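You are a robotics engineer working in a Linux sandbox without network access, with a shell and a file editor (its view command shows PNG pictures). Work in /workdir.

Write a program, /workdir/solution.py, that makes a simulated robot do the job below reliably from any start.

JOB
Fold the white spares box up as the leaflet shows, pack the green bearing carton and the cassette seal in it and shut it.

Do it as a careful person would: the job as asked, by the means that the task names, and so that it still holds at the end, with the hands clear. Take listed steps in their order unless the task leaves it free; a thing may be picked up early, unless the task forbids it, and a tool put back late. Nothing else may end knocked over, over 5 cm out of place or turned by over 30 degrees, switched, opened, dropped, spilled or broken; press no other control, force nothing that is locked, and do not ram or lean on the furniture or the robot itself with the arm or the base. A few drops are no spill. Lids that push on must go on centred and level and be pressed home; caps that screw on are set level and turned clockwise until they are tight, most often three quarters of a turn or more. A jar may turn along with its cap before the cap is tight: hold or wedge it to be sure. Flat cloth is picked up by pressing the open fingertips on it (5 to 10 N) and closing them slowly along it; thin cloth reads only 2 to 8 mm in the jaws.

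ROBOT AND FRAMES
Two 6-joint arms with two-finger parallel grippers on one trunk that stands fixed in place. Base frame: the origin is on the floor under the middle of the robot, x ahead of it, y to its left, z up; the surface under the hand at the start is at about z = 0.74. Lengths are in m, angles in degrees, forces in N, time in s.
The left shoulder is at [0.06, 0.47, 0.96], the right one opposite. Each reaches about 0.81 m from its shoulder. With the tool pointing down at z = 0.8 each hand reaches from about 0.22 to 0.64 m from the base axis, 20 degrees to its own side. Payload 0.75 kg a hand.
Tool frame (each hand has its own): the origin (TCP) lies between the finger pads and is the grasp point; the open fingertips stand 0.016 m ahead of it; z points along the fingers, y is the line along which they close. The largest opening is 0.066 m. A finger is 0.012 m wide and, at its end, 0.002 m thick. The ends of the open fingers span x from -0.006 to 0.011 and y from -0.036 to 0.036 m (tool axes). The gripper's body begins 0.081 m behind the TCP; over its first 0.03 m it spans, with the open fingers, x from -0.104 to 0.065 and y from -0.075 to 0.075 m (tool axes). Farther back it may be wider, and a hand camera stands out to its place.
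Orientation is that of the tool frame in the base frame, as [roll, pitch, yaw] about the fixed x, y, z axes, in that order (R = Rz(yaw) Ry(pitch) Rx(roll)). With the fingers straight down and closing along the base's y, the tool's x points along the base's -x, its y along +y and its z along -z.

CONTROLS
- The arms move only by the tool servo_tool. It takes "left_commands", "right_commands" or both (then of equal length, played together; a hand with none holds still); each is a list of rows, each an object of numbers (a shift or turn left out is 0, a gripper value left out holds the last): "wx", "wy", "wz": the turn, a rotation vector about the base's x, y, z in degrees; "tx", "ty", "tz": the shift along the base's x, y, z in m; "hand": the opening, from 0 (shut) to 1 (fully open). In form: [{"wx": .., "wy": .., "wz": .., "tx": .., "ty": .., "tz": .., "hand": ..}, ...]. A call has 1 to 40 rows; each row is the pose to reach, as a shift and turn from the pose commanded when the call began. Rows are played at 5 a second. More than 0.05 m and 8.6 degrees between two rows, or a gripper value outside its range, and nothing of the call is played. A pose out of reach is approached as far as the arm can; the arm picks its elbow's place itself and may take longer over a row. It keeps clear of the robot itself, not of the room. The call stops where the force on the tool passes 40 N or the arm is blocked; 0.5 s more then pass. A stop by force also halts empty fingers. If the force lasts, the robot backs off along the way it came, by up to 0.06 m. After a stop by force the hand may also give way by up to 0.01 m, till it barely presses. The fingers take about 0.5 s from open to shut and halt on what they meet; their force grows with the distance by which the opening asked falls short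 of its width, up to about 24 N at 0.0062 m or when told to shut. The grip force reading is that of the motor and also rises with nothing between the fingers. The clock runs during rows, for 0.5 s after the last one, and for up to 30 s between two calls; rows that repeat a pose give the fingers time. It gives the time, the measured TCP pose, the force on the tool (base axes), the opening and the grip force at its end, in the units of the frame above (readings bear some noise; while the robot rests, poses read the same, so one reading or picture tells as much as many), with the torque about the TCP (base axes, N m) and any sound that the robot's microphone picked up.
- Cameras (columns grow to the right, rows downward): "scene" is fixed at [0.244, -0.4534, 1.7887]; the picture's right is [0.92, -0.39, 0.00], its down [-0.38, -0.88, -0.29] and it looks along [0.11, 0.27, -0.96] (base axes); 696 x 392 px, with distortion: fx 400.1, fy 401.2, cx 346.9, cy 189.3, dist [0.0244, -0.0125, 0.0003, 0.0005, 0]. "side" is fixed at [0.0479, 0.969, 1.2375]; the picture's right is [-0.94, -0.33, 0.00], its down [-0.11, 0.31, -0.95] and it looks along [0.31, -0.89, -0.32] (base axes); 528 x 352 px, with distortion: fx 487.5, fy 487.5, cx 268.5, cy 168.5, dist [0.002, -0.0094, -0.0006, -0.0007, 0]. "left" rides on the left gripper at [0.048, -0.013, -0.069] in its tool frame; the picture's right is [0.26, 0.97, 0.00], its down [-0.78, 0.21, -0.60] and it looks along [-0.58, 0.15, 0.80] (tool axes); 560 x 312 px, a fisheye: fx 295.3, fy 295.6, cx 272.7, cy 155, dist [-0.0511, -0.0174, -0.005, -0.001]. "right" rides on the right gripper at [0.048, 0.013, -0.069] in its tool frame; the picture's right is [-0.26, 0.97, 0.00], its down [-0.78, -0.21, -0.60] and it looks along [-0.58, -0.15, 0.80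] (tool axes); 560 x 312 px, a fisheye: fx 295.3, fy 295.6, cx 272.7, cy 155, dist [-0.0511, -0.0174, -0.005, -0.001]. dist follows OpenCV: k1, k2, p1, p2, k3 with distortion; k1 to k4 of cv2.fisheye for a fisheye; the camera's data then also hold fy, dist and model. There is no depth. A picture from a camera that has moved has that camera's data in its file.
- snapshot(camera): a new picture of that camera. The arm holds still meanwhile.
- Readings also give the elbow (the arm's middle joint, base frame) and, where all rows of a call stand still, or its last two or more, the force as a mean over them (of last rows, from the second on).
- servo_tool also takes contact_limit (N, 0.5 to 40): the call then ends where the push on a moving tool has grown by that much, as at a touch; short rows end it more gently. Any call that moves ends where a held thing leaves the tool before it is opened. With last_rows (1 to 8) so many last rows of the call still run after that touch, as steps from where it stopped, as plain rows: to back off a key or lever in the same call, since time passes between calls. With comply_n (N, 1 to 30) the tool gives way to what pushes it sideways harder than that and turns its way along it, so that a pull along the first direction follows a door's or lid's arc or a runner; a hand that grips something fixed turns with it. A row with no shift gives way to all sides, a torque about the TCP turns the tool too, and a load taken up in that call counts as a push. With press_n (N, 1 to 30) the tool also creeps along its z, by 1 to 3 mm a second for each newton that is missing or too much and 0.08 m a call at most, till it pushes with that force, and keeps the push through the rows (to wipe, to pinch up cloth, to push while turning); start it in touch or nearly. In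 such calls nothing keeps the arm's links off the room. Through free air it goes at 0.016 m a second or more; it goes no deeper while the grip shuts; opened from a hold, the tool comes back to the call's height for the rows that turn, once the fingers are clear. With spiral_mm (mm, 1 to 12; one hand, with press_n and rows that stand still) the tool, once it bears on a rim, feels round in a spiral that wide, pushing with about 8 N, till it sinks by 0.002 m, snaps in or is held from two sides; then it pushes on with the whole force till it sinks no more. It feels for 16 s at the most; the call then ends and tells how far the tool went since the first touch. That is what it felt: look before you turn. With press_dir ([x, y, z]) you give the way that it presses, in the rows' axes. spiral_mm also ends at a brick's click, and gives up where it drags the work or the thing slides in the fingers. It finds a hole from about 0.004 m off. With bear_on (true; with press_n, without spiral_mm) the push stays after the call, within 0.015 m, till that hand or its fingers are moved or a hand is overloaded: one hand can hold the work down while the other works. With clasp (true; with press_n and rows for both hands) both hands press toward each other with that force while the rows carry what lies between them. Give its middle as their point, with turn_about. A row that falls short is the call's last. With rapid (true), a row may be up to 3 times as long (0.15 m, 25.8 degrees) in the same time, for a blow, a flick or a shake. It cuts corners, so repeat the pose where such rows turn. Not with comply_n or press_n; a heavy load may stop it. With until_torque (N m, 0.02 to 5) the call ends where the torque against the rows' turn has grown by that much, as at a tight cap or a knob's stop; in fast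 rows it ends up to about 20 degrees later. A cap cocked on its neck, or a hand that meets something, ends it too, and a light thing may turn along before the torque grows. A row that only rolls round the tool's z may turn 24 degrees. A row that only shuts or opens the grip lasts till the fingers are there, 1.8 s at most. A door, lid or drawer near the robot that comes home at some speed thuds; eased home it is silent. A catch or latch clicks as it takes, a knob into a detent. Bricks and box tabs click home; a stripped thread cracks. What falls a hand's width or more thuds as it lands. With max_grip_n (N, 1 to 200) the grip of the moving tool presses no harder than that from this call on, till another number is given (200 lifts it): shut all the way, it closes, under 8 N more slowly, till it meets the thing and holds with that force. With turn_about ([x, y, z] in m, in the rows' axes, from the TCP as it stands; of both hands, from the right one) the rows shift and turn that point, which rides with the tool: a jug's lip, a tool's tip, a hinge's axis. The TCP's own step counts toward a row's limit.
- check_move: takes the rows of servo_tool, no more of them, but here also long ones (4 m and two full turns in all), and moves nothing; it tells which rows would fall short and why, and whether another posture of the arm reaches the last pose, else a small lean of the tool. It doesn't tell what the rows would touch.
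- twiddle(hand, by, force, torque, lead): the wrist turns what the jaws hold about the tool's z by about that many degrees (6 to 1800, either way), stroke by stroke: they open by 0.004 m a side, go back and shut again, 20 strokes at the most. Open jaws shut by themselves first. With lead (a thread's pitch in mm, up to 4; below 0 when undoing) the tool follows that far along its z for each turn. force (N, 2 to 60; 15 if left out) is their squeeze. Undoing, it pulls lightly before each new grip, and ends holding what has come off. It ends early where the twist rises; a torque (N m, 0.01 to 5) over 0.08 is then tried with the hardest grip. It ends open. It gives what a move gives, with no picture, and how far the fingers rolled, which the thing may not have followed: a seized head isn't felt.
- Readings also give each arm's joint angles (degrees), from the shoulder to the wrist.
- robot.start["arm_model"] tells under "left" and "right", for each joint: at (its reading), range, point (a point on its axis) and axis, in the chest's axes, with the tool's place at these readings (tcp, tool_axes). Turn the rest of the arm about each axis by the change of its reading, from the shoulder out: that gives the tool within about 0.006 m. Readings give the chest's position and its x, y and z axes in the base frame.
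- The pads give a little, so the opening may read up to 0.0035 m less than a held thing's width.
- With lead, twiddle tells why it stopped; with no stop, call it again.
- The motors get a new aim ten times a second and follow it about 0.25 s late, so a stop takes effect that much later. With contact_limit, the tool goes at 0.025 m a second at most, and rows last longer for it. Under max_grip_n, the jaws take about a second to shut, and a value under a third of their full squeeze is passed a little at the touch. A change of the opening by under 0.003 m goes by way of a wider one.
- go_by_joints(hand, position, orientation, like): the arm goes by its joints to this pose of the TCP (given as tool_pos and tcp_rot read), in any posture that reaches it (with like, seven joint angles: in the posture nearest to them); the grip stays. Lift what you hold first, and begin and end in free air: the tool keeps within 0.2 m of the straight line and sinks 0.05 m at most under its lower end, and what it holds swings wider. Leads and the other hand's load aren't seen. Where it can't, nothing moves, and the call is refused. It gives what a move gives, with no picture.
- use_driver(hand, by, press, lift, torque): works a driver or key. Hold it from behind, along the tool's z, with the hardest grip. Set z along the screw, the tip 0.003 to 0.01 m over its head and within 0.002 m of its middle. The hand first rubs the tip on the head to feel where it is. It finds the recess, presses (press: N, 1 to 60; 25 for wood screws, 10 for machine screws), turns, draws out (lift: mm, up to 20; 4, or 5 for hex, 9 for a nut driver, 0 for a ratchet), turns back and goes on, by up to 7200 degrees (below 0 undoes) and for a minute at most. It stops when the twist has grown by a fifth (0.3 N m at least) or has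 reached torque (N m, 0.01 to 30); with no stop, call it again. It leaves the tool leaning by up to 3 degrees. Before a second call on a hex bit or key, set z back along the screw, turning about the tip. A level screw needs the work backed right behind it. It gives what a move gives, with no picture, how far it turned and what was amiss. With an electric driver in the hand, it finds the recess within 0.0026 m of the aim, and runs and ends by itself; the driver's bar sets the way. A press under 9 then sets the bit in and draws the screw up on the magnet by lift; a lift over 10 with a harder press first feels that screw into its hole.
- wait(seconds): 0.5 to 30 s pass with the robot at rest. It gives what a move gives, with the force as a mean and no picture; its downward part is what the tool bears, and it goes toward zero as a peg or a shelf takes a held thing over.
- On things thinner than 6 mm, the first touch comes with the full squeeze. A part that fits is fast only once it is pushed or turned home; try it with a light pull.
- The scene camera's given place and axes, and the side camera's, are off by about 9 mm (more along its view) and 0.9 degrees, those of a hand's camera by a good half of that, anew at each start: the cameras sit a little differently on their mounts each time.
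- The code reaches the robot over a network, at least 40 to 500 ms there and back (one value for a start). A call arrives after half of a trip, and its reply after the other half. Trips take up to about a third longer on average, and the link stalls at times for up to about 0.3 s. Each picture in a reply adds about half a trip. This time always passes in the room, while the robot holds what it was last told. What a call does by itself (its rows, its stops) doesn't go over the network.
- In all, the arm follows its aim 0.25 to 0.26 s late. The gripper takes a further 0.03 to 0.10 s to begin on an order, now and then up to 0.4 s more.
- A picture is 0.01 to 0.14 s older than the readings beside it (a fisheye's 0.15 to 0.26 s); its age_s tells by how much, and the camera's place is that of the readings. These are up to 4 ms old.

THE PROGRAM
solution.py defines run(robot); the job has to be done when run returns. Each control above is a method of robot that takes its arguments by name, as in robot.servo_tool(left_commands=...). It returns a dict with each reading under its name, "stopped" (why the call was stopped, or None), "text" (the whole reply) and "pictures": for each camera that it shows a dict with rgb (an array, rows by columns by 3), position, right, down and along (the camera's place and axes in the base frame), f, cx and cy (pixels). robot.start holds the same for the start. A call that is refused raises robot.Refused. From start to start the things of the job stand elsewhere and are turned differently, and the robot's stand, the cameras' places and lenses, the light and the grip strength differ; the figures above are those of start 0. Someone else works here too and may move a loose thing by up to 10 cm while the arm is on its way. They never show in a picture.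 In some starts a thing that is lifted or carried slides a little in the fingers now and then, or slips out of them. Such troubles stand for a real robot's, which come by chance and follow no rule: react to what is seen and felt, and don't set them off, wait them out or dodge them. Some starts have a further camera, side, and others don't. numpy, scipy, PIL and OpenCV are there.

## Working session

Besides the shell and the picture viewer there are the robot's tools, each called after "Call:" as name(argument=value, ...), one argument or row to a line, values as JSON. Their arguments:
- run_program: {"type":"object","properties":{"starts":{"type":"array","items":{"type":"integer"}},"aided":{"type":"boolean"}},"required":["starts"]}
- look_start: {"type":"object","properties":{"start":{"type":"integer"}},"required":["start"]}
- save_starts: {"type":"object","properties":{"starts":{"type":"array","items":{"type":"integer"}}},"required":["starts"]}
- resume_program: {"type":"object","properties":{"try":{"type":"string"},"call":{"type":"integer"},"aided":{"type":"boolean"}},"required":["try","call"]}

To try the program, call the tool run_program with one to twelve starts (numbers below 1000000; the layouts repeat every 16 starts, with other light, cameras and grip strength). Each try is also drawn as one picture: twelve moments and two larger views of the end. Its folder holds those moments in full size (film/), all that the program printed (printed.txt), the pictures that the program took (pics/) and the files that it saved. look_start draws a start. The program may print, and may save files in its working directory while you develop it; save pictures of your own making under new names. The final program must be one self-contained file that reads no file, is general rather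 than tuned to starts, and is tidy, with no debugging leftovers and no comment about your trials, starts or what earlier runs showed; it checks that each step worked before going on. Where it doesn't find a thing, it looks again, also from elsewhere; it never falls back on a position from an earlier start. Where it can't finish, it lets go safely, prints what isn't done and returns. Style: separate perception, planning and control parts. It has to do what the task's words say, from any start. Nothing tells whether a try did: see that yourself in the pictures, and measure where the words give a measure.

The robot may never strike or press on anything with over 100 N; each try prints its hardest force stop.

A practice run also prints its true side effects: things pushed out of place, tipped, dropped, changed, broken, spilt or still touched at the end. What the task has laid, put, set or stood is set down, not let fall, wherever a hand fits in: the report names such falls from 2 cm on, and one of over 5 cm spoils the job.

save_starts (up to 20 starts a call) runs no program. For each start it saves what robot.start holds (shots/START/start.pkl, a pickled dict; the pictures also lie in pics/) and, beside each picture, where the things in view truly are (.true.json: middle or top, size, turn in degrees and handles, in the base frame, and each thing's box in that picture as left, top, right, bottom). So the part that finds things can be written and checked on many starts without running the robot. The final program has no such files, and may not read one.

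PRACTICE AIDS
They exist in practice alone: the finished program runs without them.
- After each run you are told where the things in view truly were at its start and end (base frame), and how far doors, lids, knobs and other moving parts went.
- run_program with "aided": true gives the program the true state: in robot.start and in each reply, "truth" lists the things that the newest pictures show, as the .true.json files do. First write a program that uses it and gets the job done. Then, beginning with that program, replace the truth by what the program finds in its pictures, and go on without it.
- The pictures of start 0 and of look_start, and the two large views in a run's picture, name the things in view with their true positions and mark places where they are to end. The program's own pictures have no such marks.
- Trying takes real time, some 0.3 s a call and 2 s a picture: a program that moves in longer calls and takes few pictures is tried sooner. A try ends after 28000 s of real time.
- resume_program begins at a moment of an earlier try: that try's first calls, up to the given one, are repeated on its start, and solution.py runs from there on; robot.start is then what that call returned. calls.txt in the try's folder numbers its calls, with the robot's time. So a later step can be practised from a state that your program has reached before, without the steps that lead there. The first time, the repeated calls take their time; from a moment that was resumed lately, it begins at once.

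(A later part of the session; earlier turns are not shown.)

```bash
cd /workdir; sed -n 1,260p dev/f_task.py
```

```text
# ======================================================================================
# Looking and reaching, as all steps share them
# ======================================================================================

class Cell:
    """The robot at its table."""

    def __init__(self, robot):
        self.arms = {hand: Arm(hand, robot.start) for hand in HANDS}
        self.tracker = Tracker(self.arms)
        self.motion = Motion(robot, self.arms, self.tracker)
        self.plan = Handgrips(self.arms, self.tracker)
        self.carton = Item("bearing carton", 0.056, 0.020, square=True)
        self.seal = Item("cassette seal", 0.053, 0.016, square=False)
        self.tray = None

    def picture(self, name):
        return self.tracker.take_in(name, self.motion.call("snapshot", camera=name)["pictures"][name])

    def expect(self, sigma, **angles):
        for crease, angle in angles.items():
            self.tracker.expect(crease, angle, sigma)

    def travel(self, hand, way, tolerance=None):
        self.motion.go(tolerance=tolerance, **{hand: self.plan.route(hand, way)})

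    def let_go(self, *hands, by=0.03 * EZ):
        """Take the load off where the fingertips now are, and draw them away."""
        tips = {hand: self.motion.pose(hand)[0] for hand in hands}
        self.motion.move(speed=0.06, free=hands, **{hand: [Way(tip + 0.1 * by, push=np.zeros(3)), Way(tip + by)]
                                                    for hand, tip in tips.items()})

    def draw_back(self):
        """After a setback: open the jaws, and draw the fingers out of whatever they are in."""
        for hand, arm in self.arms.items():
            tip, R = self.motion.pose(hand)
            if self.plan.room_at(hand, Way(tip, R, arm.width)) < 8:
                with suppress(Setback):
                    self.motion.move(**{hand: [Way(tip, R, min(arm.width + 0.016, FULL_OPEN), np.zeros(3), pause=0.6)]})
                    self.let_go(hand, by=0.01 * EZ - 0.05 * R[:, 2])

    def park(self):
        """Take both hands out of the scene camera's way, the one with more room first."""
        def room(hand):
            return self.plan.room_at(hand, Way(*self.motion.pose(hand), self.arms[hand].width))

        for number in range(4):
            try:
                for hand in sorted(HANDS, key=room, reverse=number % 2 == 0):
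                    if np.linalg.norm(self.motion.pose(hand)[0] - self.plan.park(hand).tip) > 0.03:
                        self.travel(hand, self.plan.park(hand))
                return
            except Setback:
                self.draw_back()
        raise GiveUp("the hands cannot get clear")

    def furnish(self, but=None):
        """Tell the planner where the tray and the items are, but for the item to be taken."""
        things = [item.block() for item in (self.carton, self.seal) if item.place is not None and item is not but]
        self.plan.furnish(self.tray, things + [self.tray] * (self.tray is not None and but is None))

    def calibrate(self):
        """Find the blank, and by it the errors of the arms and cameras; say whether all views agree."""
        tracker, plan, shares = self.tracker, self.plan, []
        self.motion.go(**{hand: [plan.park(hand)] for hand in HANDS})
        tracker.reset()
        camera = self.picture("scene")
        if tracker.find_blank(camera) < 0.6:
            return False
        self.tray = find_tray(camera)
        self.furnish()
        for hand, views in (("right", [((0, -120), 20, 0.30), ((0, 0), 85, 0.24), ((60, -140), -25, 0.20)]),
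                            ("left", [((0, 60), -55, 0.30), ((-30, 80), -110, 0.22), ((50, 120), -10, 0.20)])):
            for number, (spot, yaw, distance) in enumerate(views):
                self.travel(hand, plan.view(hand, plan.at(*spot, 0), distance, range(yaw - 40, yaw + 41, 20),
                                            lambda sight: 8 * sight[2] + abs(wrap(bearing_of(sight) - yaw)) / 60))
                camera = self.picture(hand)
                tracker.fit_fingers(camera)
                shares.append(share(tracker.fit_box([camera], 0.04 if number == 0 else 0.023)))
            self.park()
        place, camera = tracker.x[PLACE], self.picture("scene")
        tracker.estimate([camera], {})
        self.tray = find_tray(camera)
        self.note_items(camera)
        return min(shares) > 0.45 and np.linalg.norm((tracker.x[PLACE] - place)[:2]) < 0.004

    def note_items(self, camera):
        for item in (self.carton, self.seal):
            item.find(camera, self.plan.work_limits)
        self.furnish()

    def survey(self, doubts):
        """With the hands clear, find the box and the creases in `doubts` {crease: (least, intended, most)}."""
        tracker, sights = self.tracker, []
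        self.park()
        tracker.loosen(0.008, 3, 2)
        scene, crease = self.picture("scene"), next(iter(doubts), None)
        edges = tracker.estimate([scene], doubts)
        self.note_items(scene)
        while len(sights) < 2 and (share(edges, crease) < 0.55 or crease and tracker.spread(crease)[0] > 1.2):
            with suppress(Setback):
                self.travel("right", self.plan.view_of(crease or "floor", sights))
            camera = self.picture("right")
            sights.append(camera.axes[:, 2])
            edges = tracker.estimate([scene, camera], doubts)
        self.park()
        if share(edges) < 0.35:
            raise GiveUp("the box is not to be seen")

    def peek(self, hand, doubts=None, item=None):
        """Check through the scene's and a hand's camera that nothing has moved, and find where that hand is."""
        tracker, place = self.tracker, self.tracker.x[PLACE]
        tracker.loosen(0.002, 0.6, 0.5)
        cameras = [self.picture("scene"), self.picture(hand)]
        edges = tracker.estimate(cameras, doubts or {})
        if share(edges) < 0.35 or (np.abs(tracker.x[PLACE] - place) > (0.016, 0.016, 5)).any():
            raise Setback("the box is not where it was")
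        if item and not item.find(cameras[1], self.plan.work_limits, 0.025):
            raise Setback(f"the {item.name} is not where it was")

    def approach(self, hand, planner, **checks):
        """Go to where a plan begins, looking again on the way; return the rest of the plan as it is then."""
        first = planner()[0]
        higher = first.by(max(TABLE_Z + 0.075 - first.tip[2], 0) * EZ * ("item" not in checks))
        self.travel(hand, max(higher, first, key=lambda way: min(self.plan.room_at(hand, way), 8)))
        self.peek(hand, **checks)
        first, *ways = planner()
        self.travel(hand, first, 0.002)
        return ways

    def hold(self, hand, spots, force, others=(), states=()):
        """Press the box down on one of the spots."""
        self.motion.move(speed=0.05, **{hand: self.approach(hand, lambda: self.plan.pin(hand, spots, force, others, states))})
        self.motion.ease(hand)

    def catch_edge(self, hand, outside, ways, down=7, speed=0.05):
        """Slide a fingertip along the table against a flat edge and lift that a little by friction. Return the
        waypoints, shifted to where the edge is felt, or None if the finger has slid over it."""
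        motion, inward = self.motion, unit(ways[0].tip - outside.tip)
        motion.move(speed=0.04, **{hand: [Way(outside.tip - 0.001 * EZ, push=-down * EZ)]})
        drop = min(motion.pose(hand)[0][2] - outside.tip[2], 0.004) * EZ
        motion.move(speed=0.02, **{hand: [Way(ways[0].tip + drop, push=down * (0.6 * inward - EZ)),
                                          Way(push=ways[0].push * [1, 1, 0] + inward - down * EZ)]})
        shift = motion.pose(hand)[0] - ways[0].tip
        if shift @ inward < 0.01:
            ways = [way.by(shift + max(-0.002 - shift @ inward, 0) * inward) for way in ways]
            motion.move(speed=speed, **{hand: ways[:3]})
            if (motion.pose(hand)[0] - ways[2].tip) @ inward < 0.012:
                return ways
        self.let_go(hand, by=0.015 * EZ)
        return None

    def lift_edge(self, hand, planner):
        """Get a finger under or against an edge, and lift it the first stretch; return all waypoints."""
        for _ in range(7):
            outside, *ways = self.approach(hand, planner)
            if ways[0].push is None:
                self.motion.go(speed=0.05, tolerance=0.0015, **{hand: [outside]})
                self.motion.move(speed=0.05, **{hand: ways[:3]})
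            else:
                ways = self.catch_edge(hand, outside, ways)
            if ways:
                return [outside, *ways]
        raise Setback("the fingertip slides over the edge")

    def take_side(self, planner):
        """Grip a side wall with the right hand; return the waypoints that carry it."""
        astride, *ways = self.approach("right", planner)
        self.motion.move(speed=0.08, right=[astride, ways[0].by(width=0.012, push=-2 * EZ), Way(width=0.0, pause=0.5)])
        return ways

    def leave_side(self):
        self.motion.move(right=[Way(width=0.03, push=np.zeros(3), pause=0.3)])
        self.let_go("right", by=0.055 * EZ)

    def find_item(self, item):
        """Look for an item with the left hand's camera: where it was last seen, then from place to place."""
        plan = self.plan
        spots = [] if item.place is None else [item.place[:2]]
        spots += [] if self.tray is None else [self.tray[0][:2]]
        for spot in spots + [plan.at(0, 30, 0)[:2], (0.38, 0.12), (0.55, 0.12), (0.45, 0.28)]:
            with suppress(Setback):
                self.travel("left", plan.view("left", np.array([*spot, TABLE_Z]), 0.3, range(-90, 31, 20)))
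                if item.find(self.picture("left"), plan.work_limits):
                    return
        raise GiveUp(f"the {item.name} is not to be found")


# ======================================================================================
# The job
# ======================================================================================

Step = namedtuple("Step", "name station action look measure wanted least")
TRIES = 10
LOCKED = {"front": 89.5, "rim": 86, "inner": 93, "far": 89, "near": 89, "far front ear": 90, "near front ear": 90}


class Job(Cell):
    """The leaflet's steps. Each is checked in pictures, and done again where it falls short."""

    locked = False

    def steps(self):
        angle, sprung = self.tracker.angle, {"back": (15, 37, 55), "lid": (5, 20, 42)}

        def look(**doubts):
            return lambda: self.survey(doubts)

        def fold(name, station, action, crease, span, wanted, least, others={}):
            return Step(name, station, lambda again: action(crease, again), look(**{crease: span}, **others),
                        lambda: angle(crease), wanted, least)

        def pack(item, spots):
            return Step(f"pack the {item.name}", "packing", lambda again: self.pack(item, spots), look(), lambda: self.inside(item), 0, -4)

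        sides, ears = ("far", "near"), ("far back ear", "near back ear", "far front ear", "near front ear")
        return [
            fold("crease the near side", "sides", self.start_side, "near", (0, 19, 40), 12, 10),
            fold("crease the far side", "sides", self.start_side, "far", (0, 20, 40), 12, 10, {"near": (5, 19, 40)}),
            *[fold(f"raise the {side} side", "sides", self.fold_side, side, (5, 87, 100), 83, 76,
                   {ear: (-20, -1, 5) for ear in ears if side in ear}) for side in sides],
            *[fold(f"fold in the {ear}", "ears", self.fold_ear, ear, (-10, 85, 110), 80, 68) for ear in ears[:2]],
            *[fold(f"fold in the {ear}", "ears", self.fold_ear, ear, (-10, 77, 110), 71, 62) for ear in ears[2:]],
            fold("raise the front wall", "ears", self.raise_front, "front", (0, 50, 70), 40, 30, {"rim": (0, 2, 20), "inner": (0, 2, 25)}),
            Step("roll the inner wall over until its tabs click", "walls", self.roll_over, self.check_wall, lambda: self.locked, 1, 1),
            Step("crease the lid", "walls", self.start_lid, look(lid=(0, 12, 30), back=(0, 1, 20), flap=(0, 1, 10)),
                 lambda: angle("back") + angle("lid"), 8, 6),
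            fold("raise the back wall", "walls", self.raise_back, "back", (0, 36, 60), 27, 20, {"lid": (0, 20, 50), "flap": (0, 2, 20)}),
            *[fold(f"fold in the {wing}", station, self.fold_wing, wing, (0, 89, 110), 85, 80, {**sprung, "flap": (-25, -5, 5)})
              for wing, station in (("far wing", "wing"), ("near wing", "packing"))],
            Step("fold in the flap", "packing", self.fold_flap, look(flap=(-25, 53, 80), **sprung),
                 lambda: min(angle("flap"), angle("back") + 14, angle("lid") + 31), 42, 30),
            pack(self.carton, [(20, -20), (28, -8), (32, -2), (40, 31), (34, 20)]),
            pack(self.seal, [(-18, 48), (-26, 46), (-32, 38), (-38, 31), (-30, 14), (30, 45)]),
            Step("shut the lid", "packing", self.shut, look(lid=(15, 94, 98), back=(35, 88, 95), flap=(0, 86, 100)),
                 lambda: angle("back") + angle("lid"), 162, 162)]

    def attempt(self, action, look):
        try:
            action()
        except Setback as setback:
            print(f"setback: {setback}")
            self.draw_back()
        look()

    def carry_out(self, step):
        for again in range(TRIES):
            if step.measure() >= (step.wanted if again < 2 else step.least):
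                return
            goal = self.plan.station(step.station)
            for _ in range(3):
                if (np.abs(self.tracker.x[PLACE] - goal) > (0.014, 0.014, 5)).any():
                    self.attempt(lambda: self.move_box(goal), lambda: self.survey({}))
            self.attempt(lambda: step.action(again), step.look)
        if step.measure() < step.least:
            raise GiveUp(f"{TRIES} tries were not enough to {step.name}")

    def run(self):
        to_do = self.steps()
        try:
```

```bash
cd /workdir; sed -n 260,473p dev/f_task.py
```

```text
        try:
            for _ in range(3):
                with suppress(Setback):
                    if self.calibrate():
                        break
            else:
                raise GiveUp("the flat blank is not to be seen clearly")
            while to_do:
                self.carry_out(to_do[0])
                to_do.pop(0)
            print("The box is folded, packed and shut.")
        except (GiveUp, Setback, self.motion.robot.Refused) as reason:
            print(f"Stopped: {reason}. Not done: {'; '.join(step.name for step in to_do)}.")
            with suppress(GiveUp, self.motion.robot.Refused):
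                self.draw_back()
                self.park()

    def move_box(self, goal):
        """Slide the box to `goal`: by a side wall once one stands, before that under a fingertip of each hand."""
        plan, motion, tracker = self.plan, self.motion, self.tracker
        spots = [(s, y) for y in (-20, 20) for s, side in ((-1, "near"), (1, "far")) if tracker.angle(side) > 60]
        if spots:
            ways = self.take_side(lambda: plan.side_grip(spots, np.linspace([*tracker.x[PLACE], 0], [*goal, 0], 6)))
            motion.move(speed=0.06, spin=15, right=ways)
            tracker.forget(PLACE, goal, [0.006, 0.006, 3])
            self.leave_side()
        else:
            paths = {hand: self.approach(hand, lambda: plan.drag(hand, goal)) for hand in HANDS}
            motion.move(speed=0.05, **{hand: [ways[0], Way(push=-8 * EZ)] for hand, ways in paths.items()})
            longest = max(np.linalg.norm(ways[-1].tip - ways[0].tip) for ways in paths.values())
            motion.together(1 + longest / 0.05, **{hand: ways[1:] for hand, ways in paths.items()})
            tracker.forget(PLACE, goal, [0.006, 0.006, 3])
            self.let_go(*HANDS)

    def start_side(self, side, again):
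        """Give a side's crease its first set: pin the side and tip the rest of the blank up about it."""
        plan, motion = self.plan, self.motion
        holder, lifter, x, along, angle = ("left", "right", -111, 65, 42) if side == "near" else ("right", "left", 111, 70, 50)
        angle += 3 * min(again, 2)
        self.hold(holder, [(x, along + 20, TOP), (x, along, TOP)], 19, states=[plan.tipped(side, 0), plan.tipped(side, angle)])
        ways = self.lift_edge(lifter, lambda: plan.tip_up(side, lifter, along, angle))
        with suppress(Setback):
            motion.move(speed=0.05, **{lifter: [*ways[4:], Way(pause=6), *ways[7:2:-1]]})
        self.let_go(holder)
        below = [way.by(push=np.zeros(3)) for way in ways if way.tip[2] < motion.pose(lifter)[0][2] + 0.005]
        motion.move(speed=0.05, **{lifter: [*below[:0:-1], ways[0].by(push=np.zeros(3))]})
        self.let_go(lifter)

    def fold_side(self, side, again):
        ways = self.approach("right", lambda: self.plan.side_fold(side, 144 + min(2 * again, 3)))
        self.motion.move(speed=0.04, right=ways[:3])
        self.motion.move(speed=0.015, right=[ways[3].by(pause=0.4), *ways[4:8]])
        self.motion.move(speed=0.04, spin=20, right=[*ways[8:], Way(pause=12 + 6 * min(again, 3)), *ways[-2:-9:-1]])
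        self.tracker.expect(side, 87, 5)
        self.leave_side()

    def fold_ear(self, ear, again):
        plan, most = self.plan, (151 if "back" in ear else 136) + 4 * min(again, 2)
        spots = [(*spot, TOP) for spot in {"far front ear": [(-70, 190), (-60, 135), (-30, 190)],
                                           "near front ear": [(70, 192), (40, 192)]}.get(ear, [(0, 185), (-40, 185), (0, 135)])]
        self.hold("left", spots, 10, plan.ear_fold(ear, most)[1:16:3])
        ways = self.approach("right", lambda: plan.ear_fold(ear, most))
        self.motion.move(speed=0.07, right=[*ways, Way(width=0.024, pause=0.3)])
        self.tracker.expect(ear, most - 60, 8)
        self.let_go(*HANDS, by=0.05 * EZ)

    def raise_front(self, crease, again):
        """Lift the box a little by its near side, get a finger under the front's edge, and raise the front wall."""
        plan, motion, place = self.plan, self.motion, self.tracker.x[PLACE]
        spots, others = [(-1, y) for y in (30, 10, -10, -30)], plan.front_raise()[1::2]
        down, up = self.take_side(lambda: plan.side_grip(spots, [(*place, 0), (*place, 0.03 + 0.005 * min(again, 3))], others))
        outside, *ways = self.approach("left", plan.front_raise)
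        motion.move(speed=0.05, right=[up.by(push=EZ)], left=[outside])
        motion.move(speed=0.05, left=ways[:1])
        motion.move(speed=0.04, left=ways[1:2], right=[down.by(push=-8 * EZ)])
        motion.move(speed=0.06, left=[*ways[2:], Way(pause=6), *ways[:2:-1]])
        self.tracker.expect(crease, 50, 8)
        self.let_go("left", by=plan.axes() @ [0, 0.02, 0.04])
        self.leave_side()

    def roll_over(self, again):
        """Roll the inner wall over, clamp the double wall and bring its tabs home."""
        plan, motion = self.plan, self.motion
        self.hold("right", [(-20, y, TOP) for y in (-20, -40, -60)], 16, plan.roll()[:2:-2])
        ways = self.approach("left", plan.roll)
        motion.clicks = 0
        for part in (ways[:-5], ways[-5:-4], [*ways[-4:], Way(width=0.0, pause=0.8)]):
            motion.move(speed=0.04, left=part)
        self.expect(2, front=90, rim=68, inner=111)
        for _ in range(3):
            if self.arms["left"].width < 0.014 and not motion.clicks:
                self.let_go("right", by=0.05 * EZ)
                self.tracker.loosen(0.004, 1)
                self.press_tabs()
        with suppress(Setback):
            motion.move(left=[Way(push=np.zeros(3)), Way(width=0.05, pause=0.3)])
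        self.expect(4, **LOCKED if motion.clicks else {"front": 51, "rim": 34, "inner": 72})
        self.let_go(*HANDS, by=0.05 * EZ)

    def check_wall(self):
        """The double wall is locked if its tabs were heard and it is seen to stand by itself."""
        if self.motion.clicks:
            self.expect(FAST / 2, **LOCKED)
            self.survey({"front": (45, 89.5, 92)})
            self.locked = self.tracker.angle("front") > 70
        if self.locked:
            self.expect(FAST / 2, **LOCKED)
        else:
            self.survey({"front": (46, 51, 55), "rim": (0, 34, 52), "inner": (0, 72, 80)})

    def press_tabs(self):
        """Press on the double wall's top and ease the jaws, so that the tabs slide along the floor into their slots."""
        motion, (touch, press) = self.motion, self.approach("right", self.plan.ridge_press)
        motion.move(speed=0.05, right=[touch, press])
        for force in (14, 18, 21, 23):
            if motion.pose("right")[0][2] < touch.tip[2] - 0.012:
                return
            if np.linalg.norm(self.arms["right"].force) < 31:
                motion.move(right=[Way(push=-force * EZ)])
        for width in (4, 6, 8, 9, 10, 11, 12, 0, 9, 11, 13, 0):
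            if motion.clicks < 2:
                motion.move(left=[Way(width=width / 1000, pause=0.5)])

    def hold_floor(self, planner):
        """Pin the floor with the left hand, out of the way of the right hand's plan."""
        spots, states = [(-10, 30, TOP), (-30, 40, TOP), (-40, 55, TOP)], [self.tracker.frames(), self.tracker.frames(back=91, lid=30)]
        self.hold("left", spots, 16, planner()[::-3], states)

    def start_lid(self, again):
        self.hold_floor(self.plan.lid_start)
        ways = self.lift_edge("right", self.plan.lid_start)
        self.motion.move(speed=0.06, right=[*ways[4:], Way(pause=3 + 3 * min(again, 3)), *ways[-2:2:-1]])
        self.expect(5, lid=12)
        self.let_go("right", by=-0.04 * self.plan.axes()[:, 1])
        self.let_go("left", by=0.06 * EZ)

    def lead_lid(self, planner, **rests):
        """Take hold of the lid, lead it, and let it go where it comes to rest."""
        self.hold_floor(planner)
        self.motion.move(speed=0.08, right=[*self.approach("right", planner), Way(width=0.036, push=np.zeros(3), pause=0.3)])
        self.expect(5, back=37, lid=20, **rests)
        self.let_go("right", by=-0.055 * self.motion.pose("right")[1][:, 2])
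        self.let_go("left", by=0.06 * EZ)

    def raise_back(self, crease, again):
        self.lead_lid(self.plan.back_raise)

    def fold_wing(self, wing, again):
        self.lead_lid(lambda: self.plan.wing_fold(wing, 158 + 2 * min(again, 2)), **{wing: 89})

    def fold_flap(self, again):
        self.lead_lid(self.plan.flap_fold, flap=53)

    def inside(self, item):
        """How far (mm) an item lies inside the part of the floor that wings and flap leave free."""
        if item.place is None or not item.handled:
            return -np.inf
        corners = self.plan.local(item.outline @ rot_z(item.place[2]).T + [*item.place[:2], 0])
        return (np.array([87, 81]) - np.abs(corners[:, :2])).min()

    def pack(self, item, spots):
        plan, motion, arm = self.plan, self.motion, self.arms["left"]

        def held():
            return -0.009 < arm.width - item.size < 0.005

        self.find_item(item)
        self.furnish(but=item)
        take, *carry, put = self.approach("left", lambda: plan.packing(item, spots), item=item)
        item.handled = True
        motion.move(speed=0.06, left=[take, Way(width=0.0, pause=0.6)])
        try:
            for part in (carry[:1], carry[1:]):
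                if not held():
                    raise Setback(f"the {item.name} is not in the jaws")
                motion.move(speed=0.08, left=part)
            self.peek("left")
        except Setback:
            if held():
                motion.move(speed=0.08, left=[Way(motion.pose("left")[0] + 0.01 * EZ), carry[0].by(0.04 * EZ)])
                self.set_down(take)
            raise
        self.set_down(put)
        item.place = put.tip * [1, 1, 0] + bearing_of(put.R[:, 1]) * EZ
        if not item.find(self.picture("left"), plan.work_limits, 0.03):
            item.place = None

    def set_down(self, way):
        self.motion.move(speed=0.05, left=[way.by(width=0.0), Way(push=-3 * EZ), Way(width=FULL_OPEN, pause=0.5)])
        self.let_go("left", by=0.07 * EZ)

    def shut(self, again):
        """The right hand swings the lid over and holds the back wall up; the left tucks the flap in and presses home."""
        plan, motion, tracker = self.plan, self.motion, self.tracker
        motion.move(speed=0.04, left=self.approach("left", lambda: plan.front_stop(plan.lid_swing([plan.park("left")])[-3:])))
        ways = self.approach("right", plan.lid_swing)
        motion.move(speed=0.05, right=ways)
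        motion.settle(0.002, 2, right=ways[-1].tip)
        self.let_go("left", by=plan.axes() @ [0, 0.04, 0.01])
        tracker.expect("back", 89, 1)
        tracker.expect("lid", max(53, tracker.angle("lid") + 3), 4)
        for way in self.approach("left", plan.tuck, doubts={"lid": (40, 53, 72)}):
            motion.move(speed=0.04, left=[way], right=[Way(push=-way.push * [1, 1, 0])])
            if motion.pose("left")[0][2] > way.tip[2] + 0.012:
                raise Setback("the lid does not come down")
        motion.move(left=[Way(push=-(5 + 3 * min(again, 2)) * EZ, pause=8)])
        self.expect(3, back=88, lid=94, flap=86)
        self.let_go("right", by=plan.axes() @ [0, -0.03, 0.04])
        motion.call("wait", seconds=5)
        self.let_go("left", by=0.05 * EZ)


def run(robot):
    Job(robot).run()
```

```bash
cd /workdir; cat tmp/lg.sh; ls runs/062_start62; grep -n "^==" runs/062_start62/log.txt; head -c 9000 runs/062_start62/log.txt | cut -c1-260
```

```text
#!/bin/bash
# lg.sh run from to [width]
sed -e 's/  */ /g' -e 's/ mv |//' -e 's/the force on the tool.*//' -e 's/\[ /[/g' -e 's/ [0-9.]*s$//' /workdir/runs/$1/log.txt | awk "/^== $2 /{f=1} /^== $3 /{f=0} f" | cut -c1-${4:-170}
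calls.txt
ck_0.pkl
ck_1.pkl
ck_end.pkl
es_017.pkl
es_021.pkl
es_026.pkl
es_034.pkl
es_037.pkl
es_044.pkl
es_053.pkl
es_056.pkl
es_063.pkl
es_071.pkl
es_084.pkl
es_086.pkl
es_090.pkl
es_100.pkl
es_115.pkl
es_117.pkl
es_121.pkl
es_129.pkl
es_147.pkl
es_149.pkl
es_153.pkl
es_158.pkl
es_165.pkl
es_168.pkl
es_176.pkl
es_192.pkl
es_194.pkl
es_198.pkl
es_205.pkl
es_223.pkl
es_225.pkl
es_229.pkl
es_238.pkl
es_253.pkl
es_255.pkl
es_259.pkl
es_267.pkl
es_282.pkl
es_284.pkl
es_288.pkl
es_298.pkl
es_317.pkl
es_319.pkl
es_323.pkl
es_330.pkl
es_346.pkl
es_348.pkl
es_352.pkl
es_363.pkl
es_378.pkl
es_380.pkl
es_384.pkl
es_394.pkl
es_410.pkl
es_412.pkl
es_416.pkl
es_421.pkl
es_429.pkl
es_432.pkl
es_440.pkl
es_458.pkl
es_460.pkl
film
film.png
lags.pkl
log.txt
pics
printed.txt
solution.py
5:== 0 crease the near side: call 18 t=52.20
38:== 1 crease the far side: call 118 t=317.60
from None
  17  est s1.00/327 box [ 458.1 -232.5   10.6] err [-2.9 -0.5 -0.4] 0.1s
  17    bearing carton by scene: True q0.69 [  0.4383   0.08   -30.    ] true ([0.437, 0.081, 0.754], 61.0)
  17    cassette seal by scene: True q0.82 [0.3535 0.1295 0.    ] true ([0.356, 0.131, 0.752], -122.0)
== 0 crease the near side: call 18 t=52.20
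  21  est s1.00/282 l0.81/79 box [ 458.4 -232.5   10.5] err [-2.6 -0.5 -0.5] 0.2s
  26  est s1.00/180 r0.81/36 box [ 458.6 -233.2   10.6] err [-2.4 -1.2 -0.4] 0.1s
  29    mv | l [-72 175   7] e[ 1.  -1.6  2.5] F[ 4 -6  8] w0 | r [   2 -125    4] e[1.7 0.3 1.1] F[ 0 -1 18] w0  [461 -232 741 11 0]
  34  est s1.00/328 box [ 429.  -236.7   -9.8] err [-2.  -0.7 -0.8] 0.1s
  37  est s0.99/276 l0.78/83 box [ 429.  -236.7   -9.7] err [-2.  -0.7 -0.7] 0.1s
  44  est s0.99/185 r1.00/28 box [ 428.8 -236.9   -9.7] err [-2.2 -0.9 -0.7] 0.2s
  48    mv | l [-71 175   8] e[ 0.6 -1.8  2.6] F[-2  4 12] w0 | r [   1 -126    4] e[ 0.6 -0.7  0.9] F[-2  0 12] w0  [431 -237 741 -10 0]
  53  est s1.00/328 box [ 429.5 -233.7  -18.4] err [-1.5 -0.7 -0.4] 0.1s
  56  est s0.99/278 l0.74/101 box [ 429.3 -233.7  -18.4] err [-1.7 -0.7 -0.4] 0.2s
  59    mv | l [-106   82    7] e[ 1.8 -0.2  2.3] F[  8 -13  21] w0  [431 -232 742 -18 0]
  63  est s0.98/161 r0.80/81 box [ 427.1 -229.7  -18.3] err [-1.9 -0.7 -0.3] 0.2s
  65    mv | r [123  58   6] e[ 0.6 -5.6  1.5] F[-5 -3 18] w64  [429 -228 742 -18 0]
  66    mv | r [111  60   8] e[-2.9 -3.3  1.7] F[22 -2 -2] w66  [425 -229 742 -19 0]
  67    mv | r [65 88 61] e[-40.6  27.4   2.8] F[11  4 -4] w66  [422 -229 742 -19 0]
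  71  est s1.00/166 r0.79/81 box [ 420.1 -230.3  -19.8] err [-1.9 -1.3 -0.8] 0.2s
  74    mv | r [126  60   6] e[ 3.1 -3.7  1.6] F[-4 -3 15] w64  [422 -229 742 -19 0]
  75    mv | r [114  60   8] e[-0.2 -3.2  1.5] F[24 -2  0] w66  [422 -229 742 -20 0]
  76    mv | r [106  61  65] e[-2.3  0.3  6.4] F[19 -4 -3] w66 back=4 far=4 front=2 near=12 [419 -228 763 -19 13]
  78    mv | r [64 89 60] e[-44.6  28.5   1.2] F[-9 -5  2] w66 back=0 far=0 near=3 [421 -229 746 -19 3]
  80    mv | r [123  64   7] e[-0.2  0.5  1.6] F[-10  -3   3] w66 near=6 [421 -228 741 -19 0]
  84  est s1.00/328 box [ 418.5 -228.9  -19.7] err [-2.5 -0.9 -0.7] near=4~1.9(0.97)T6 0.1s
  86  est s1.00/328 r0.76/115 box [ 418.5 -228.8  -19.6] err [-2.5 -0.8 -0.6] near=6~0.8(0.80)T6 0.2s
  90  est s1.00/276 l0.73/98 box [ 418.4 -228.7  -19.6] err [-2.6 -0.7 -0.6] 0.2s
  96    mv | l [-107   81    7] e[ 0.6 -0.7  2.2] F[ 4 -5 21] w0 near=3 [421 -228 746 -19 3]
 100  est s0.80/167 r0.65/74 box [ 417.  -225.2  -19.6] err [-2.  -1.2 -0.6] 0.2s
 105    mv | r [122  60   6] e[-1.2 -4.2  1.6] F[-9 -4 18] w64  [419 -223 744 -19 2]
 106    mv | r [110  62   8] e[-3.6 -1.3  1.5] F[17 -5 -2] w66  [417 -222 745 -19 2]
 107    mv | r [100  65  70] e[-4.6  3.   8.5] F[18 -2 -2] w66 back=5 near=16 [413 -220 769 -18 17]
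 109    mv | r [67 90 66] e[-37.   27.2   4.5] F[-5 -4  2] w66 back=7 far=3 front=4 near=27 [408 -217 785 -18 27]
 111    mv | r [125  66   8] e[2.1 2.  2.4] F[-10  -4   2] w66 back=0 far=25 front=0 [433 -247 746 -20 2]
 115  est s0.97/326 box [ 426.3 -246.5  -19.8] err [ 0.3 -2.5 -0.8] near=18~1.4(0.97)T26 0.1s
 117  est s0.99/326 r0.69/183 box [ 426.3 -246.3  -19.7] err [ 0.3 -2.3 -0.7] near=22~1.0(0.97)T26 0.2s
== 1 crease the far side: call 118 t=317.60
 121  est s0.94/174 r0.33/27 box [ 424.5 -245.8  -19.4] err [-1.5 -1.8 -0.4] far=0~0.2T16 0.1s
 124    mv | r [108  94   3] e[ 1.6  1.5 -0.2] F[ 3  4 24] w0 far=4 [426 -244 749 -19 4]
 129  est s0.76/122 l0.57/155 box [ 425.1 -248.2  -18.5] err [ 0.1 -2.2  0.5] 0.2s
   ! 139 stopped in row 3 (left hand): the force on the tool passed its limit at 40 N (th []
setback: stopped in row 3 (left hand): the force on the tool passed its limit at 40 N (the readings are from after the stop); the commanded pose is now the measured one
 140    mv | l [-126   73   27] e[-0.   0.1  0. ] F[ 2 -5 -2] w66  [424 -246 748 -19 4]
 142    mv | r [107  95   7] e[-0.1  2.   2. ] F[0 1 0] w16  [421 -248 742 -20 0]
 147  est s0.99/326 box [ 419.8 -249.5  -19.9] err [-1.2 -0.5  0.1] far=7~1.9(0.97) near=22~1.4(0.93)T26 0.2s
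 149  est s0.99/326 r0.80/122 box [ 419.2 -249.6  -19.9] err [-1.8 -0.6  0.1] far=10~0.8(0.83) near=23~1.3(0.92)T26 0.2s
 153  est s0.98/266 l0.69/70 box [ 419.  -249.6  -19.9] err [-2.  -0.6  0.1] 0.1s
 158  est s0.98/180 r0.97/30 box [ 418.7 -249.6  -19.9] err [-2.3 -0.6  0.1] 0.1s
 160    mv | l [-68 176   9] e[ 3.5 -2.   4.5] F[-2  3 12] w0 | r [  -1 -126    3] e[-0.9 -0.9  0.5] F[-3  0 20] w0  [421 -249 741 -20 0]
 165  est s0.98/326 box [ 432.6 -231.3  -18.4] err [-2.4 -1.3 -0.4] 0.1s
 168  est s0.97/178 r1.00/60 box [ 432.6 -231.3  -18.4] err [-2.4 -1.3 -0.4] 0.2s
 171    mv | r [116  75   3] e[ 2.9  0.6 -0.4] F[ 3  2 23] w0  [435 -231 748 -18 4]
 176  est s0.97/122 l0.65/163 box [ 434.1 -235.3  -18.1] err [ 1.1 -3.3 -0.1] 0.3s
   ! 184 stopped in row 3 (left hand): the force on the tool passed its limit at 40 N (th []
setback: stopped in row 3 (left hand): the force on the tool passed its limit at 40 N (the readings are from after the stop); the commanded pose is now the measured one
 185    mv | l [-126   72   27] e[-0.   0.1  0.1] F[ 1 -3 -1] w66  [433 -233 746 -18 2]
 187    mv | r [110  78   5] e[-1.7  2.1  1. ] F[ 6  4 -1] w16 far=3 [435 -235 743 -19 1]
 192  est s1.00/326 box [ 433.5 -236.3  -19. ] err [-1.5 -1.3 -0. ] far=6~1.8(0.97) near=23~1.3(0.96)T26 0.1s
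 194  est s0.99/326 r0.80/124 box [ 433.2 -236.2  -19. ] err [-1.8 -1.2  0. ] far=9~0.7(0.83) near=23~1.2(0.95)T26 0.1s
 198  est s0.97/180 r1.00/12 box [ 433.2 -236.3  -19. ] err [-1.8 -1.3  0. ] 0.1s
 200    mv | r [107  91   3] e[ 0.5 -1.3 -1.3] F[ 3  4 26] w0  [436 -235 748 -19 4]
 205  est s0.98/113 l0.65/159 box [ 434.9 -238.2  -18.2] err [-1.1 -3.2  0.8] 0.2s
   ! 215 stopped in row 3 (left hand): the force on the tool passed its limit at 40 N (th []
setback: stopped in row 3 (left hand): the force on the tool passed its limit at 40 N (the readings are from after the stop); the commanded pose is now the measured one
 216    mv | l [-126   74   27] e[-0.3  0.5 -0.1] F[ 1 -3 -1] w66  [436 -236 747 -19 3]
 218    mv | r [106  93   7] e[0.3 3.2 2.9] F[5 3 0] w16  [433 -238 743 -19 1]
 223  est s0.99/326 box [ 430.7 -239.9  -19.7] err [-2.3 -1.9 -0.7] far=7~1.8(0.97) near=23~1.3(0.92)T26 0.1s
 225  est s0.99/326 r0.80/124 box [ 430.4 -239.8  -19.6] err [-2.6 -1.8 -0.6] far=9~0.7(0.83) near=23~1.2(0.92)T26 0.2s
 229  est s0.97/173 r1.00/58 box [ 430.3 -239.7  -19.6] err [-2.7 -1.7 -0.6] 0.1s
 233    mv | r [113  97   3] e[ 0.8  2.  -0.8] F[ 8  8 24] w0  [433 -238 747 -19 4]
 238  est s0.96/125 l0.68/158 box [ 431.3 -242.3  -18.9] err [-0.7 -3.3  0.1] 0.3s
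   ! 245 stopped in row 3 (left hand): the force on the tool passed its limit at 40 N (th []
setback: stopped in row 3 (left hand): the force on the tool passed its limit at 40 N (the readings are from after the stop); the commanded pose is now the measured one
 246    mv | l [-125   73   27] e[-0.   0.1  0.1] F[ 3 -8 -2] w66  [432 -240 744 -19 1]
 248    mv | r [111  98   5] e[-1.5  1.7  0.8] F[-5 -1  2] w16  [434 -242 743 -20 1]
 253  est s0.97/326 box [ 432.6 -243.7  -20.6] err [-2.4 -1.7 -0.6] far=7~1.9(0.97) near=23~1.4(0.85)T26 0.1s
 255  est s0.98/326 r0.80/122 box [ 432.4 -243.6  -20.5] err [-2.6 -1.6 -0.5] far=9~0.7(0.83) near=23~1.3(0.86)T26 0.2s
 259  est s0.95/165 r1.00/12 box [ 432.2 -243.8  -20.6] err [-2.8 -1.8 -0.6] 0.2s
 262    mv | r [112  68   3] e[ 1.1 -1.6  0.1] F[-4 -2 22] w0  [435 -242 747 -20 3]
 267  est s0.99/131 l0.71/161 box [ 434.2 -245.5  -20.1] err [-0.8 -3.5 -0.1] 0.3s
   ! 274 stopped in row 3 (left hand): the force on the tool passed its limit at 40 N (th []
setback: stopped in row 3 (left hand): the force on the tool passed its limit at 40 N (the readings are from after the stop); the commanded pose is now the measured one
 275    mv | l [-124   74   26] e[-0.1  0.2 -0.1] F[ 2 -6 -1] w66  [435 -242 745 -20 2]
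 277    mv | r [113  71   8] e[2.7 2.4 4.3] F[1 0 1] w16 far=10 [441 -238 742 -20 0]
 282  est s0.99/326 box [ 439.3 -240.5  -20.8] err [-1.7 -2.5 -0.8] far=7~1.8(0.97) near=23~1.3(0.93)T26 0.1s
 284  est s0.99/326 r0.80/123 box [ 439.1 -240.3  -20.8] err [-1.9 -2.3 -0.8] far=9~0.7(0.83) near=23~1.2(0.95)T26 0.2s
 288  est s0.97/184 r1.00/12 box [ 439.1 -240.4  -20.8] err [-1.9 -2.4 -0.8] 0.2s
 293    mv | r [107  93   3] e[ 0.   0.2 -1.1] F[ 4  5 24] w0 far=3 [443 -238 747 -20 3]
 298  est s0.98/114 l0.70/163 box [ 440.  -243.4  -20.2] err [-1.  -3.4 -0.2] 0.3s
   ! 309 stopped in row 3 (left hand): the force on the tool passed its limit at 40 N (th []
setback: stopped in row 3 (left hand): the force on the tool passed its limit at 40 N (the readings are from after the stop); the commanded pose is now the measured one
 310    mv | l [-124   72   27] e[-0.1  0.1  0.1] F[ 2 -8 -2] w66  [441 -240 745 -20 2]
 312    mv | r [105  94   7] e[-0.1  3.2  2.7] F[-2  0  1] w16  [438 -243 743 -21 1]
 317  est s
```

```bash
cd /workdir; sed -n 176,187p runs/062_start62/calls.txt | cut -c1-400; grep -n "def tip_up" -A42 dev/e_plan.py; cat dev/d_control.py
```

```text
176 455.0 s snapshot
177 456.9 s servo_tool
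178 457.9 s servo_tool
179 459.0 s servo_tool
180 460.2 s servo_tool
181 461.1 s servo_tool
182 462.1 s servo_tool
183 463.1 s servo_tool
184 464.4 s servo_tool
185 465.9 s servo_tool
186 467.9 s servo_tool
187 469.4 s servo_tool
273:    def tip_up(self, side, hand, along, angle):
274-        """One open finger takes the blank by the edge opposite `side` and tips it up. That edge is either raised, and
275-        the finger goes under it, or it is flat, and the finger holds it by pressing against it."""
276-        s, (pivot, axis) = 1 if side == "far" else -1, self.hinge(side)
277-        inward, angles, options = s * self.axes()[:, 0], np.linspace(0, angle, 8), []
278-        R, t = self.tracker.frames()["near" if s > 0 else "far"]
279-        edge = R @ [-s * 0.1465, along / 1000, 0] + t
280-        raised = edge[2] > TABLE_Z + 0.009
281-        foot, toward = edge + (TABLE_Z + 0.003 * raised - edge[2]) * EZ, 90 - 90 * s
282-        depths = raised * np.interp(angles, (0, 14), (min(0.7 * (edge[2] - foot[2]), 0.015), 0.015))
283-        for yaw, tilt, roll, last in product((90, -90), (40, 34, 28) if raised else (8, 14), range(-40, 41, 8), (0, 10, 20)):
284-            ways = []
285-            for a, depth in zip(angles, depths):
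286-                R = self.lean(toward + yaw, tilt + last * a / angle, toward, roll)
287-                middle = FULL_OPEN / 2 * across(R, inward) + 0.0048 * abs(R[2, 0]) * EZ
288-                ways.append(Way(swung(foot + depth * inward, (pivot, -axis), a) + middle, R, FULL_OPEN,
289-                                None if raised else turn(-axis, a) @ (7 * inward + 1.5 * EZ)))
290-            options.append((abs(roll) / 10 + abs(tilt - 40 * raised) / 3 + last / 6, ways, in_free_air(ways[::7])))
291-        ways = self.choose(hand, options)
292-        outside = ways[0].by(-(0.011 + depths[0] if raised else 0.009) * inward, push=None)
293-        return [outside.by(0.02 * EZ), outside, *ways]
294-
295-    def side_fold(self, side, most):
296-        """The jaws close on a side as its edge comes up, and then lean over with it until it is folded to `most`."""
297-        bearing, rest, options = 0 if side == "far" else 180, self.tracker.angle(side), []
298-        out, depth = self.axes() @ rot_z(bearing) @ EX, np.clip(50 * np.sin(rest * RAD) - 2.5, 8, 15)
299-
300-        def edge(along, angle):
301-            return self.at(0, along, 1.4 + 50 * np.sin(angle * RAD)) + (96.5 + 50 * np.cos(angle * RAD)) * out / 1000
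302-
303-        stages = [(angle, 0) for angle in np.linspace(min(rest, 80), 88, 8)[[0, *range(8)]]] + [(a, a - 88) for a in np.linspace(94, most, 7)]
304-        for yaw, roll, along in product((90, -90), range(-30, 31, 10), (0, -40, 40)):
305-            upright = self.lean(bearing + yaw, 0, bearing, roll)
306-            ways = [Way(edge(along, rest) + depth / 1000 * upright[:, 2] - 0.024 * across(upright, out), upright, FULL_OPEN, -3 * EZ)]
307-            for (angle, tilt), squeeze in zip(stages, [-6, 0, 3] + [7] * 13):
308-                R, width = self.lean(bearing + yaw, tilt, bearing, roll), depth / np.tan((angle - tilt) * RAD) + 1
309-                ways.append(Way(edge(along, angle) + (depth * R[:, 2] - width / 2 * across(R, out)) / 1000, R,
310-                                np.clip(width - squeeze, 0, 66) / 1000))
311-            options.append((abs(roll) / 3 + abs(along) / 40, ways, in_free_air(ways[i] for i in (0, 9, 11, 13, 15, 16))))
312-        ways = self.choose("right", options)
313-        return [ways[0].by((0.03 + depth / 1000) * EZ, push=None), ways[0].by(push=None), *ways]
314-
315-    def ear_fold(self, ear, most, others=()):
# ======================================================================================
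# Control: fingertip paths, with the joints' sag and friction made up for
# ======================================================================================

ROW_TIME = 0.2
SAG = np.array([0, 2.2, 1.8, 6.0, 2.5, 0])
FRICTION = np.array([0.15, 0.0, 0.25, 0.1, 0.2, 0.15])
LOAD_FRICTION = np.array([0, 1.8, 1.1, 3.0, 2.0, 0])
STIFFNESS = np.array([43, 265, 227, 10, 37, 10])


class Way:
    """A waypoint: the point between the fingertips, the tool's axes, the opening and the force that
    the tips are to exert (None: as before), and the time to stay there."""

    def __init__(self, tip=None, R=None, width=None, push=None, pause=0.0):
        self.tip, self.R, self.width, self.push, self.pause = tip, R, width, push, pause

    def by(self, shift=0.0, **changed):
        return Way(**{**vars(self), "tip": self.tip + shift, **changed})


class Arm:
    """What one arm reads, what it is meant to do, and what it was told in order to do so."""

    def __init__(self, hand, start):
        self.hand = hand
        self.kin = Kinematics(start["arm_model"][hand], np.array(start["chest position"]))
        self.read(start)
        self.aim_width = self.width
        self.anchor()

    def read(self, reply):
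        R = Rotation.from_euler("xyz", reply[self.hand + "_tcp_rot"], degrees=True).as_matrix()
        self.q = self.kin.inverse(np.array(reply[self.hand + "_tool_pos"]), R)
        self.width = reply[self.hand + "_width"]
        self.force = np.array(reply[self.hand + "_force"])

    def anchor(self):
        """Take the measured posture as the aim."""
        self.aim, self.lag, self.push, self.adrift = self.q.copy(), np.zeros(6), np.zeros(3), True
        self.told = self.kin.forward(self.command_for(self.q, self.lag, self.push))[:2]

    def command_for(self, q, lag, push):
        levers = self.kin.levers(q)
        tcp, R, points, axes = self.kin.forward(q)
        bend = np.degrees(np.cross(axes, tcp + R[:, 2] * TIP_AHEAD - points) @ push / STIFFNESS)
        return q + bend - SAG * levers + lag * (FRICTION + LOAD_FRICTION * np.abs(levers))

    def learn(self, before):
        """After a move through free air, put what is left of the error down to the commanded pose."""
        error = self.q - self.aim
        if not self.adrift:
            stuck_short = (np.abs(self.q - before) < 0.1) & (error * self.lag > 0)
            error = np.where(stuck_short, 0, np.clip(0.8 * error, -0.6, 0.6))
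        self.told, self.adrift = self.kin.forward(self.kin.inverse(*self.told) + error)[:2], False


class Motion:
    """Plays fingertip paths, given in the true frame that the tracker has worked out."""

    def __init__(self, robot, arms, tracker):
        self.robot, self.arms, self.tracker = robot, arms, tracker
        self.reply, self.clicks = robot.start, 0

    def call(self, name, **arguments):
        self.reply = getattr(self.robot, name)(**arguments)
        self.clicks += self.reply["text"].count("click")
        if "left_tool_pos" in self.reply:
            for arm in self.arms.values():
                arm.read(self.reply)
        return self.reply

    def pose(self, hand):
        """Where the fingertips are."""
        return self.tracker.tip_pose(hand, self.arms[hand].q)

    def aim(self, hand):
        """Where the fingertips are meant to be."""
        return self.tracker.tip_pose(hand, self.arms[hand].aim)

    def rows_of(self, hand, ways, speed, spin, each=None):
        """Cut a path into steps of one row's time."""
        (tip, R), width, push, steps = self.aim(hand), self.arms[hand].aim_width, self.arms[hand].push, []
        for way in ways:
            shift = np.zeros(3) if way.tip is None else np.asarray(way.tip) - tip
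            swing = np.zeros(3) if way.R is None else to_rotvec(way.R @ R.T)
            grow = 0 if way.width is None else way.width - width
            load = np.zeros(3) if way.push is None else np.asarray(way.push) - push
            seconds = each or max(np.linalg.norm(shift) / speed, np.linalg.norm(swing) / spin,
                                  np.linalg.norm(load) / 15, 0.01)
            count = int(np.ceil(seconds / ROW_TIME))
            steps += [(tip + shift * u, from_rotvec(swing * u) @ R, width + grow * u, push + load * u)
                      for u in np.arange(1, count + 1) / count]
            steps += steps[-1:] * round(way.pause / ROW_TIME)
            tip, R, width, push = steps[-1]
        return steps

    def move(self, speed=0.12, spin=28, free=(), **paths):
        """Play the hands' paths together. Hands named in `free` end in free air, so their error is learnt."""
        self.play({hand: self.rows_of(hand, ways, speed, spin) for hand, ways in paths.items()}, free)

    def together(self, seconds, **paths):
        """Play paths of equally many waypoints in step with each other."""
        self.play({hand: self.rows_of(hand, ways, None, None, seconds / len(ways)) for hand, ways in paths.items()})

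    def play(self, steps, free=()):
        count = max(map(len, steps.values()))
        plans, before = {}, {hand: self.arms[hand].q.copy() for hand in steps}
        for hand, rows in steps.items():
            arm, plans[hand] = self.arms[hand], []
            lag, last = arm.lag, arm.q if hand in free else arm.aim
            for tip, R, width, push in rows + rows[-1:] * (count - len(rows)):
                q = self.tracker.joints_for(hand, tip, R)
                if arm.kin.margin(q) < -4:
                    raise Setback(f"the {hand} hand cannot reach {np.round(tip, 3)}")
                lag, last = np.clip(lag + (q - last) / 0.12, -1, 1), q
                plans[hand].append((q, lag, width, push, arm.kin.forward(arm.command_for(q, lag, push))[:2]))
        self.send(plans)
        for hand in free:
            self.arms[hand].learn(before[hand])

    def send(self, plans):
        """Send the planned rows, 40 a call, halving any step that is too long for one row."""
        hands, rows = list(plans), []
        last = {hand: self.arms[hand].told for hand in hands}
        for entries in zip(*plans.values()):
            entries = dict(zip(hands, entries))
            gaps = {h: (e[4][0] - last[h][0], to_rotvec(e[4][1] @ last[h][1].T)) for h, e in entries.items()}
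            parts = int(max(max(np.linalg.norm(d) / 0.049, np.linalg.norm(w) / 8.4) for d, w in gaps.values())) + 1
            rows += [{h: (*entries[h][:4], (last[h][0] + d * u, from_rotvec(w * u) @ last[h][1]))
                      for h, (d, w) in gaps.items()} for u in np.arange(1, parts + 1) / parts]
            last = {hand: entries[hand][4] for hand in hands}
        for first in range(0, len(rows), 40):
            batch, commands = rows[first:first + 40], {}
            for hand in hands:
                p0, R0 = self.arms[hand].told
                commands[hand + "_commands"] = [
                    dict(zip(("tx", "ty", "tz", "wx", "wy", "wz", "hand"),
                             map(float, (*(p - p0), *to_rotvec(R @ R0.T), np.clip(width / FULL_OPEN, 0, 1)))))
                    for _, _, width, _, (p, R) in (row[hand] for row in batch)]
            reply = self.call("servo_tool", **commands)
            for hand in hands:
                arm = self.arms[hand]
                arm.aim, arm.lag, arm.aim_width, arm.push, arm.told = batch[-1][hand]
            if reply["stopped"] or "out of reach" in reply["text"]:
                for arm in self.arms.values():
                    arm.anchor()
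                raise Setback(reply["stopped"] or "a pose is out of reach")

    def ease(self, hand):
        """Let friction hold a pressing arm without the motors straining against it."""
        arm = self.arms[hand]
        self.send({hand: [(arm.aim, 0 * arm.lag, arm.aim_width, arm.push,
                           arm.kin.forward(arm.command_for(arm.aim, 0 * arm.lag, arm.push))[:2])]})

    def settle(self, tolerance=0.0012, tries=4, **targets):
        """Correct hands in free air until their fingertips are at the target points."""
        for _ in range(tries):
            off = [hand for hand, tip in targets.items() if np.linalg.norm(self.pose(hand)[0] - tip) > tolerance]
            if not off:
                return
            self.move(free=off, **{hand: [Way(targets[hand])] for hand in off})

    def go(self, speed=0.15, tolerance=None, **paths):
        """Move through free air, and settle at the end if a tolerance is given."""
        self.move(speed=speed, spin=35, free=list(paths), **paths)
        if tolerance:
            self.settle(tolerance, **{hand: self.aim(hand)[0] for hand in paths})
```

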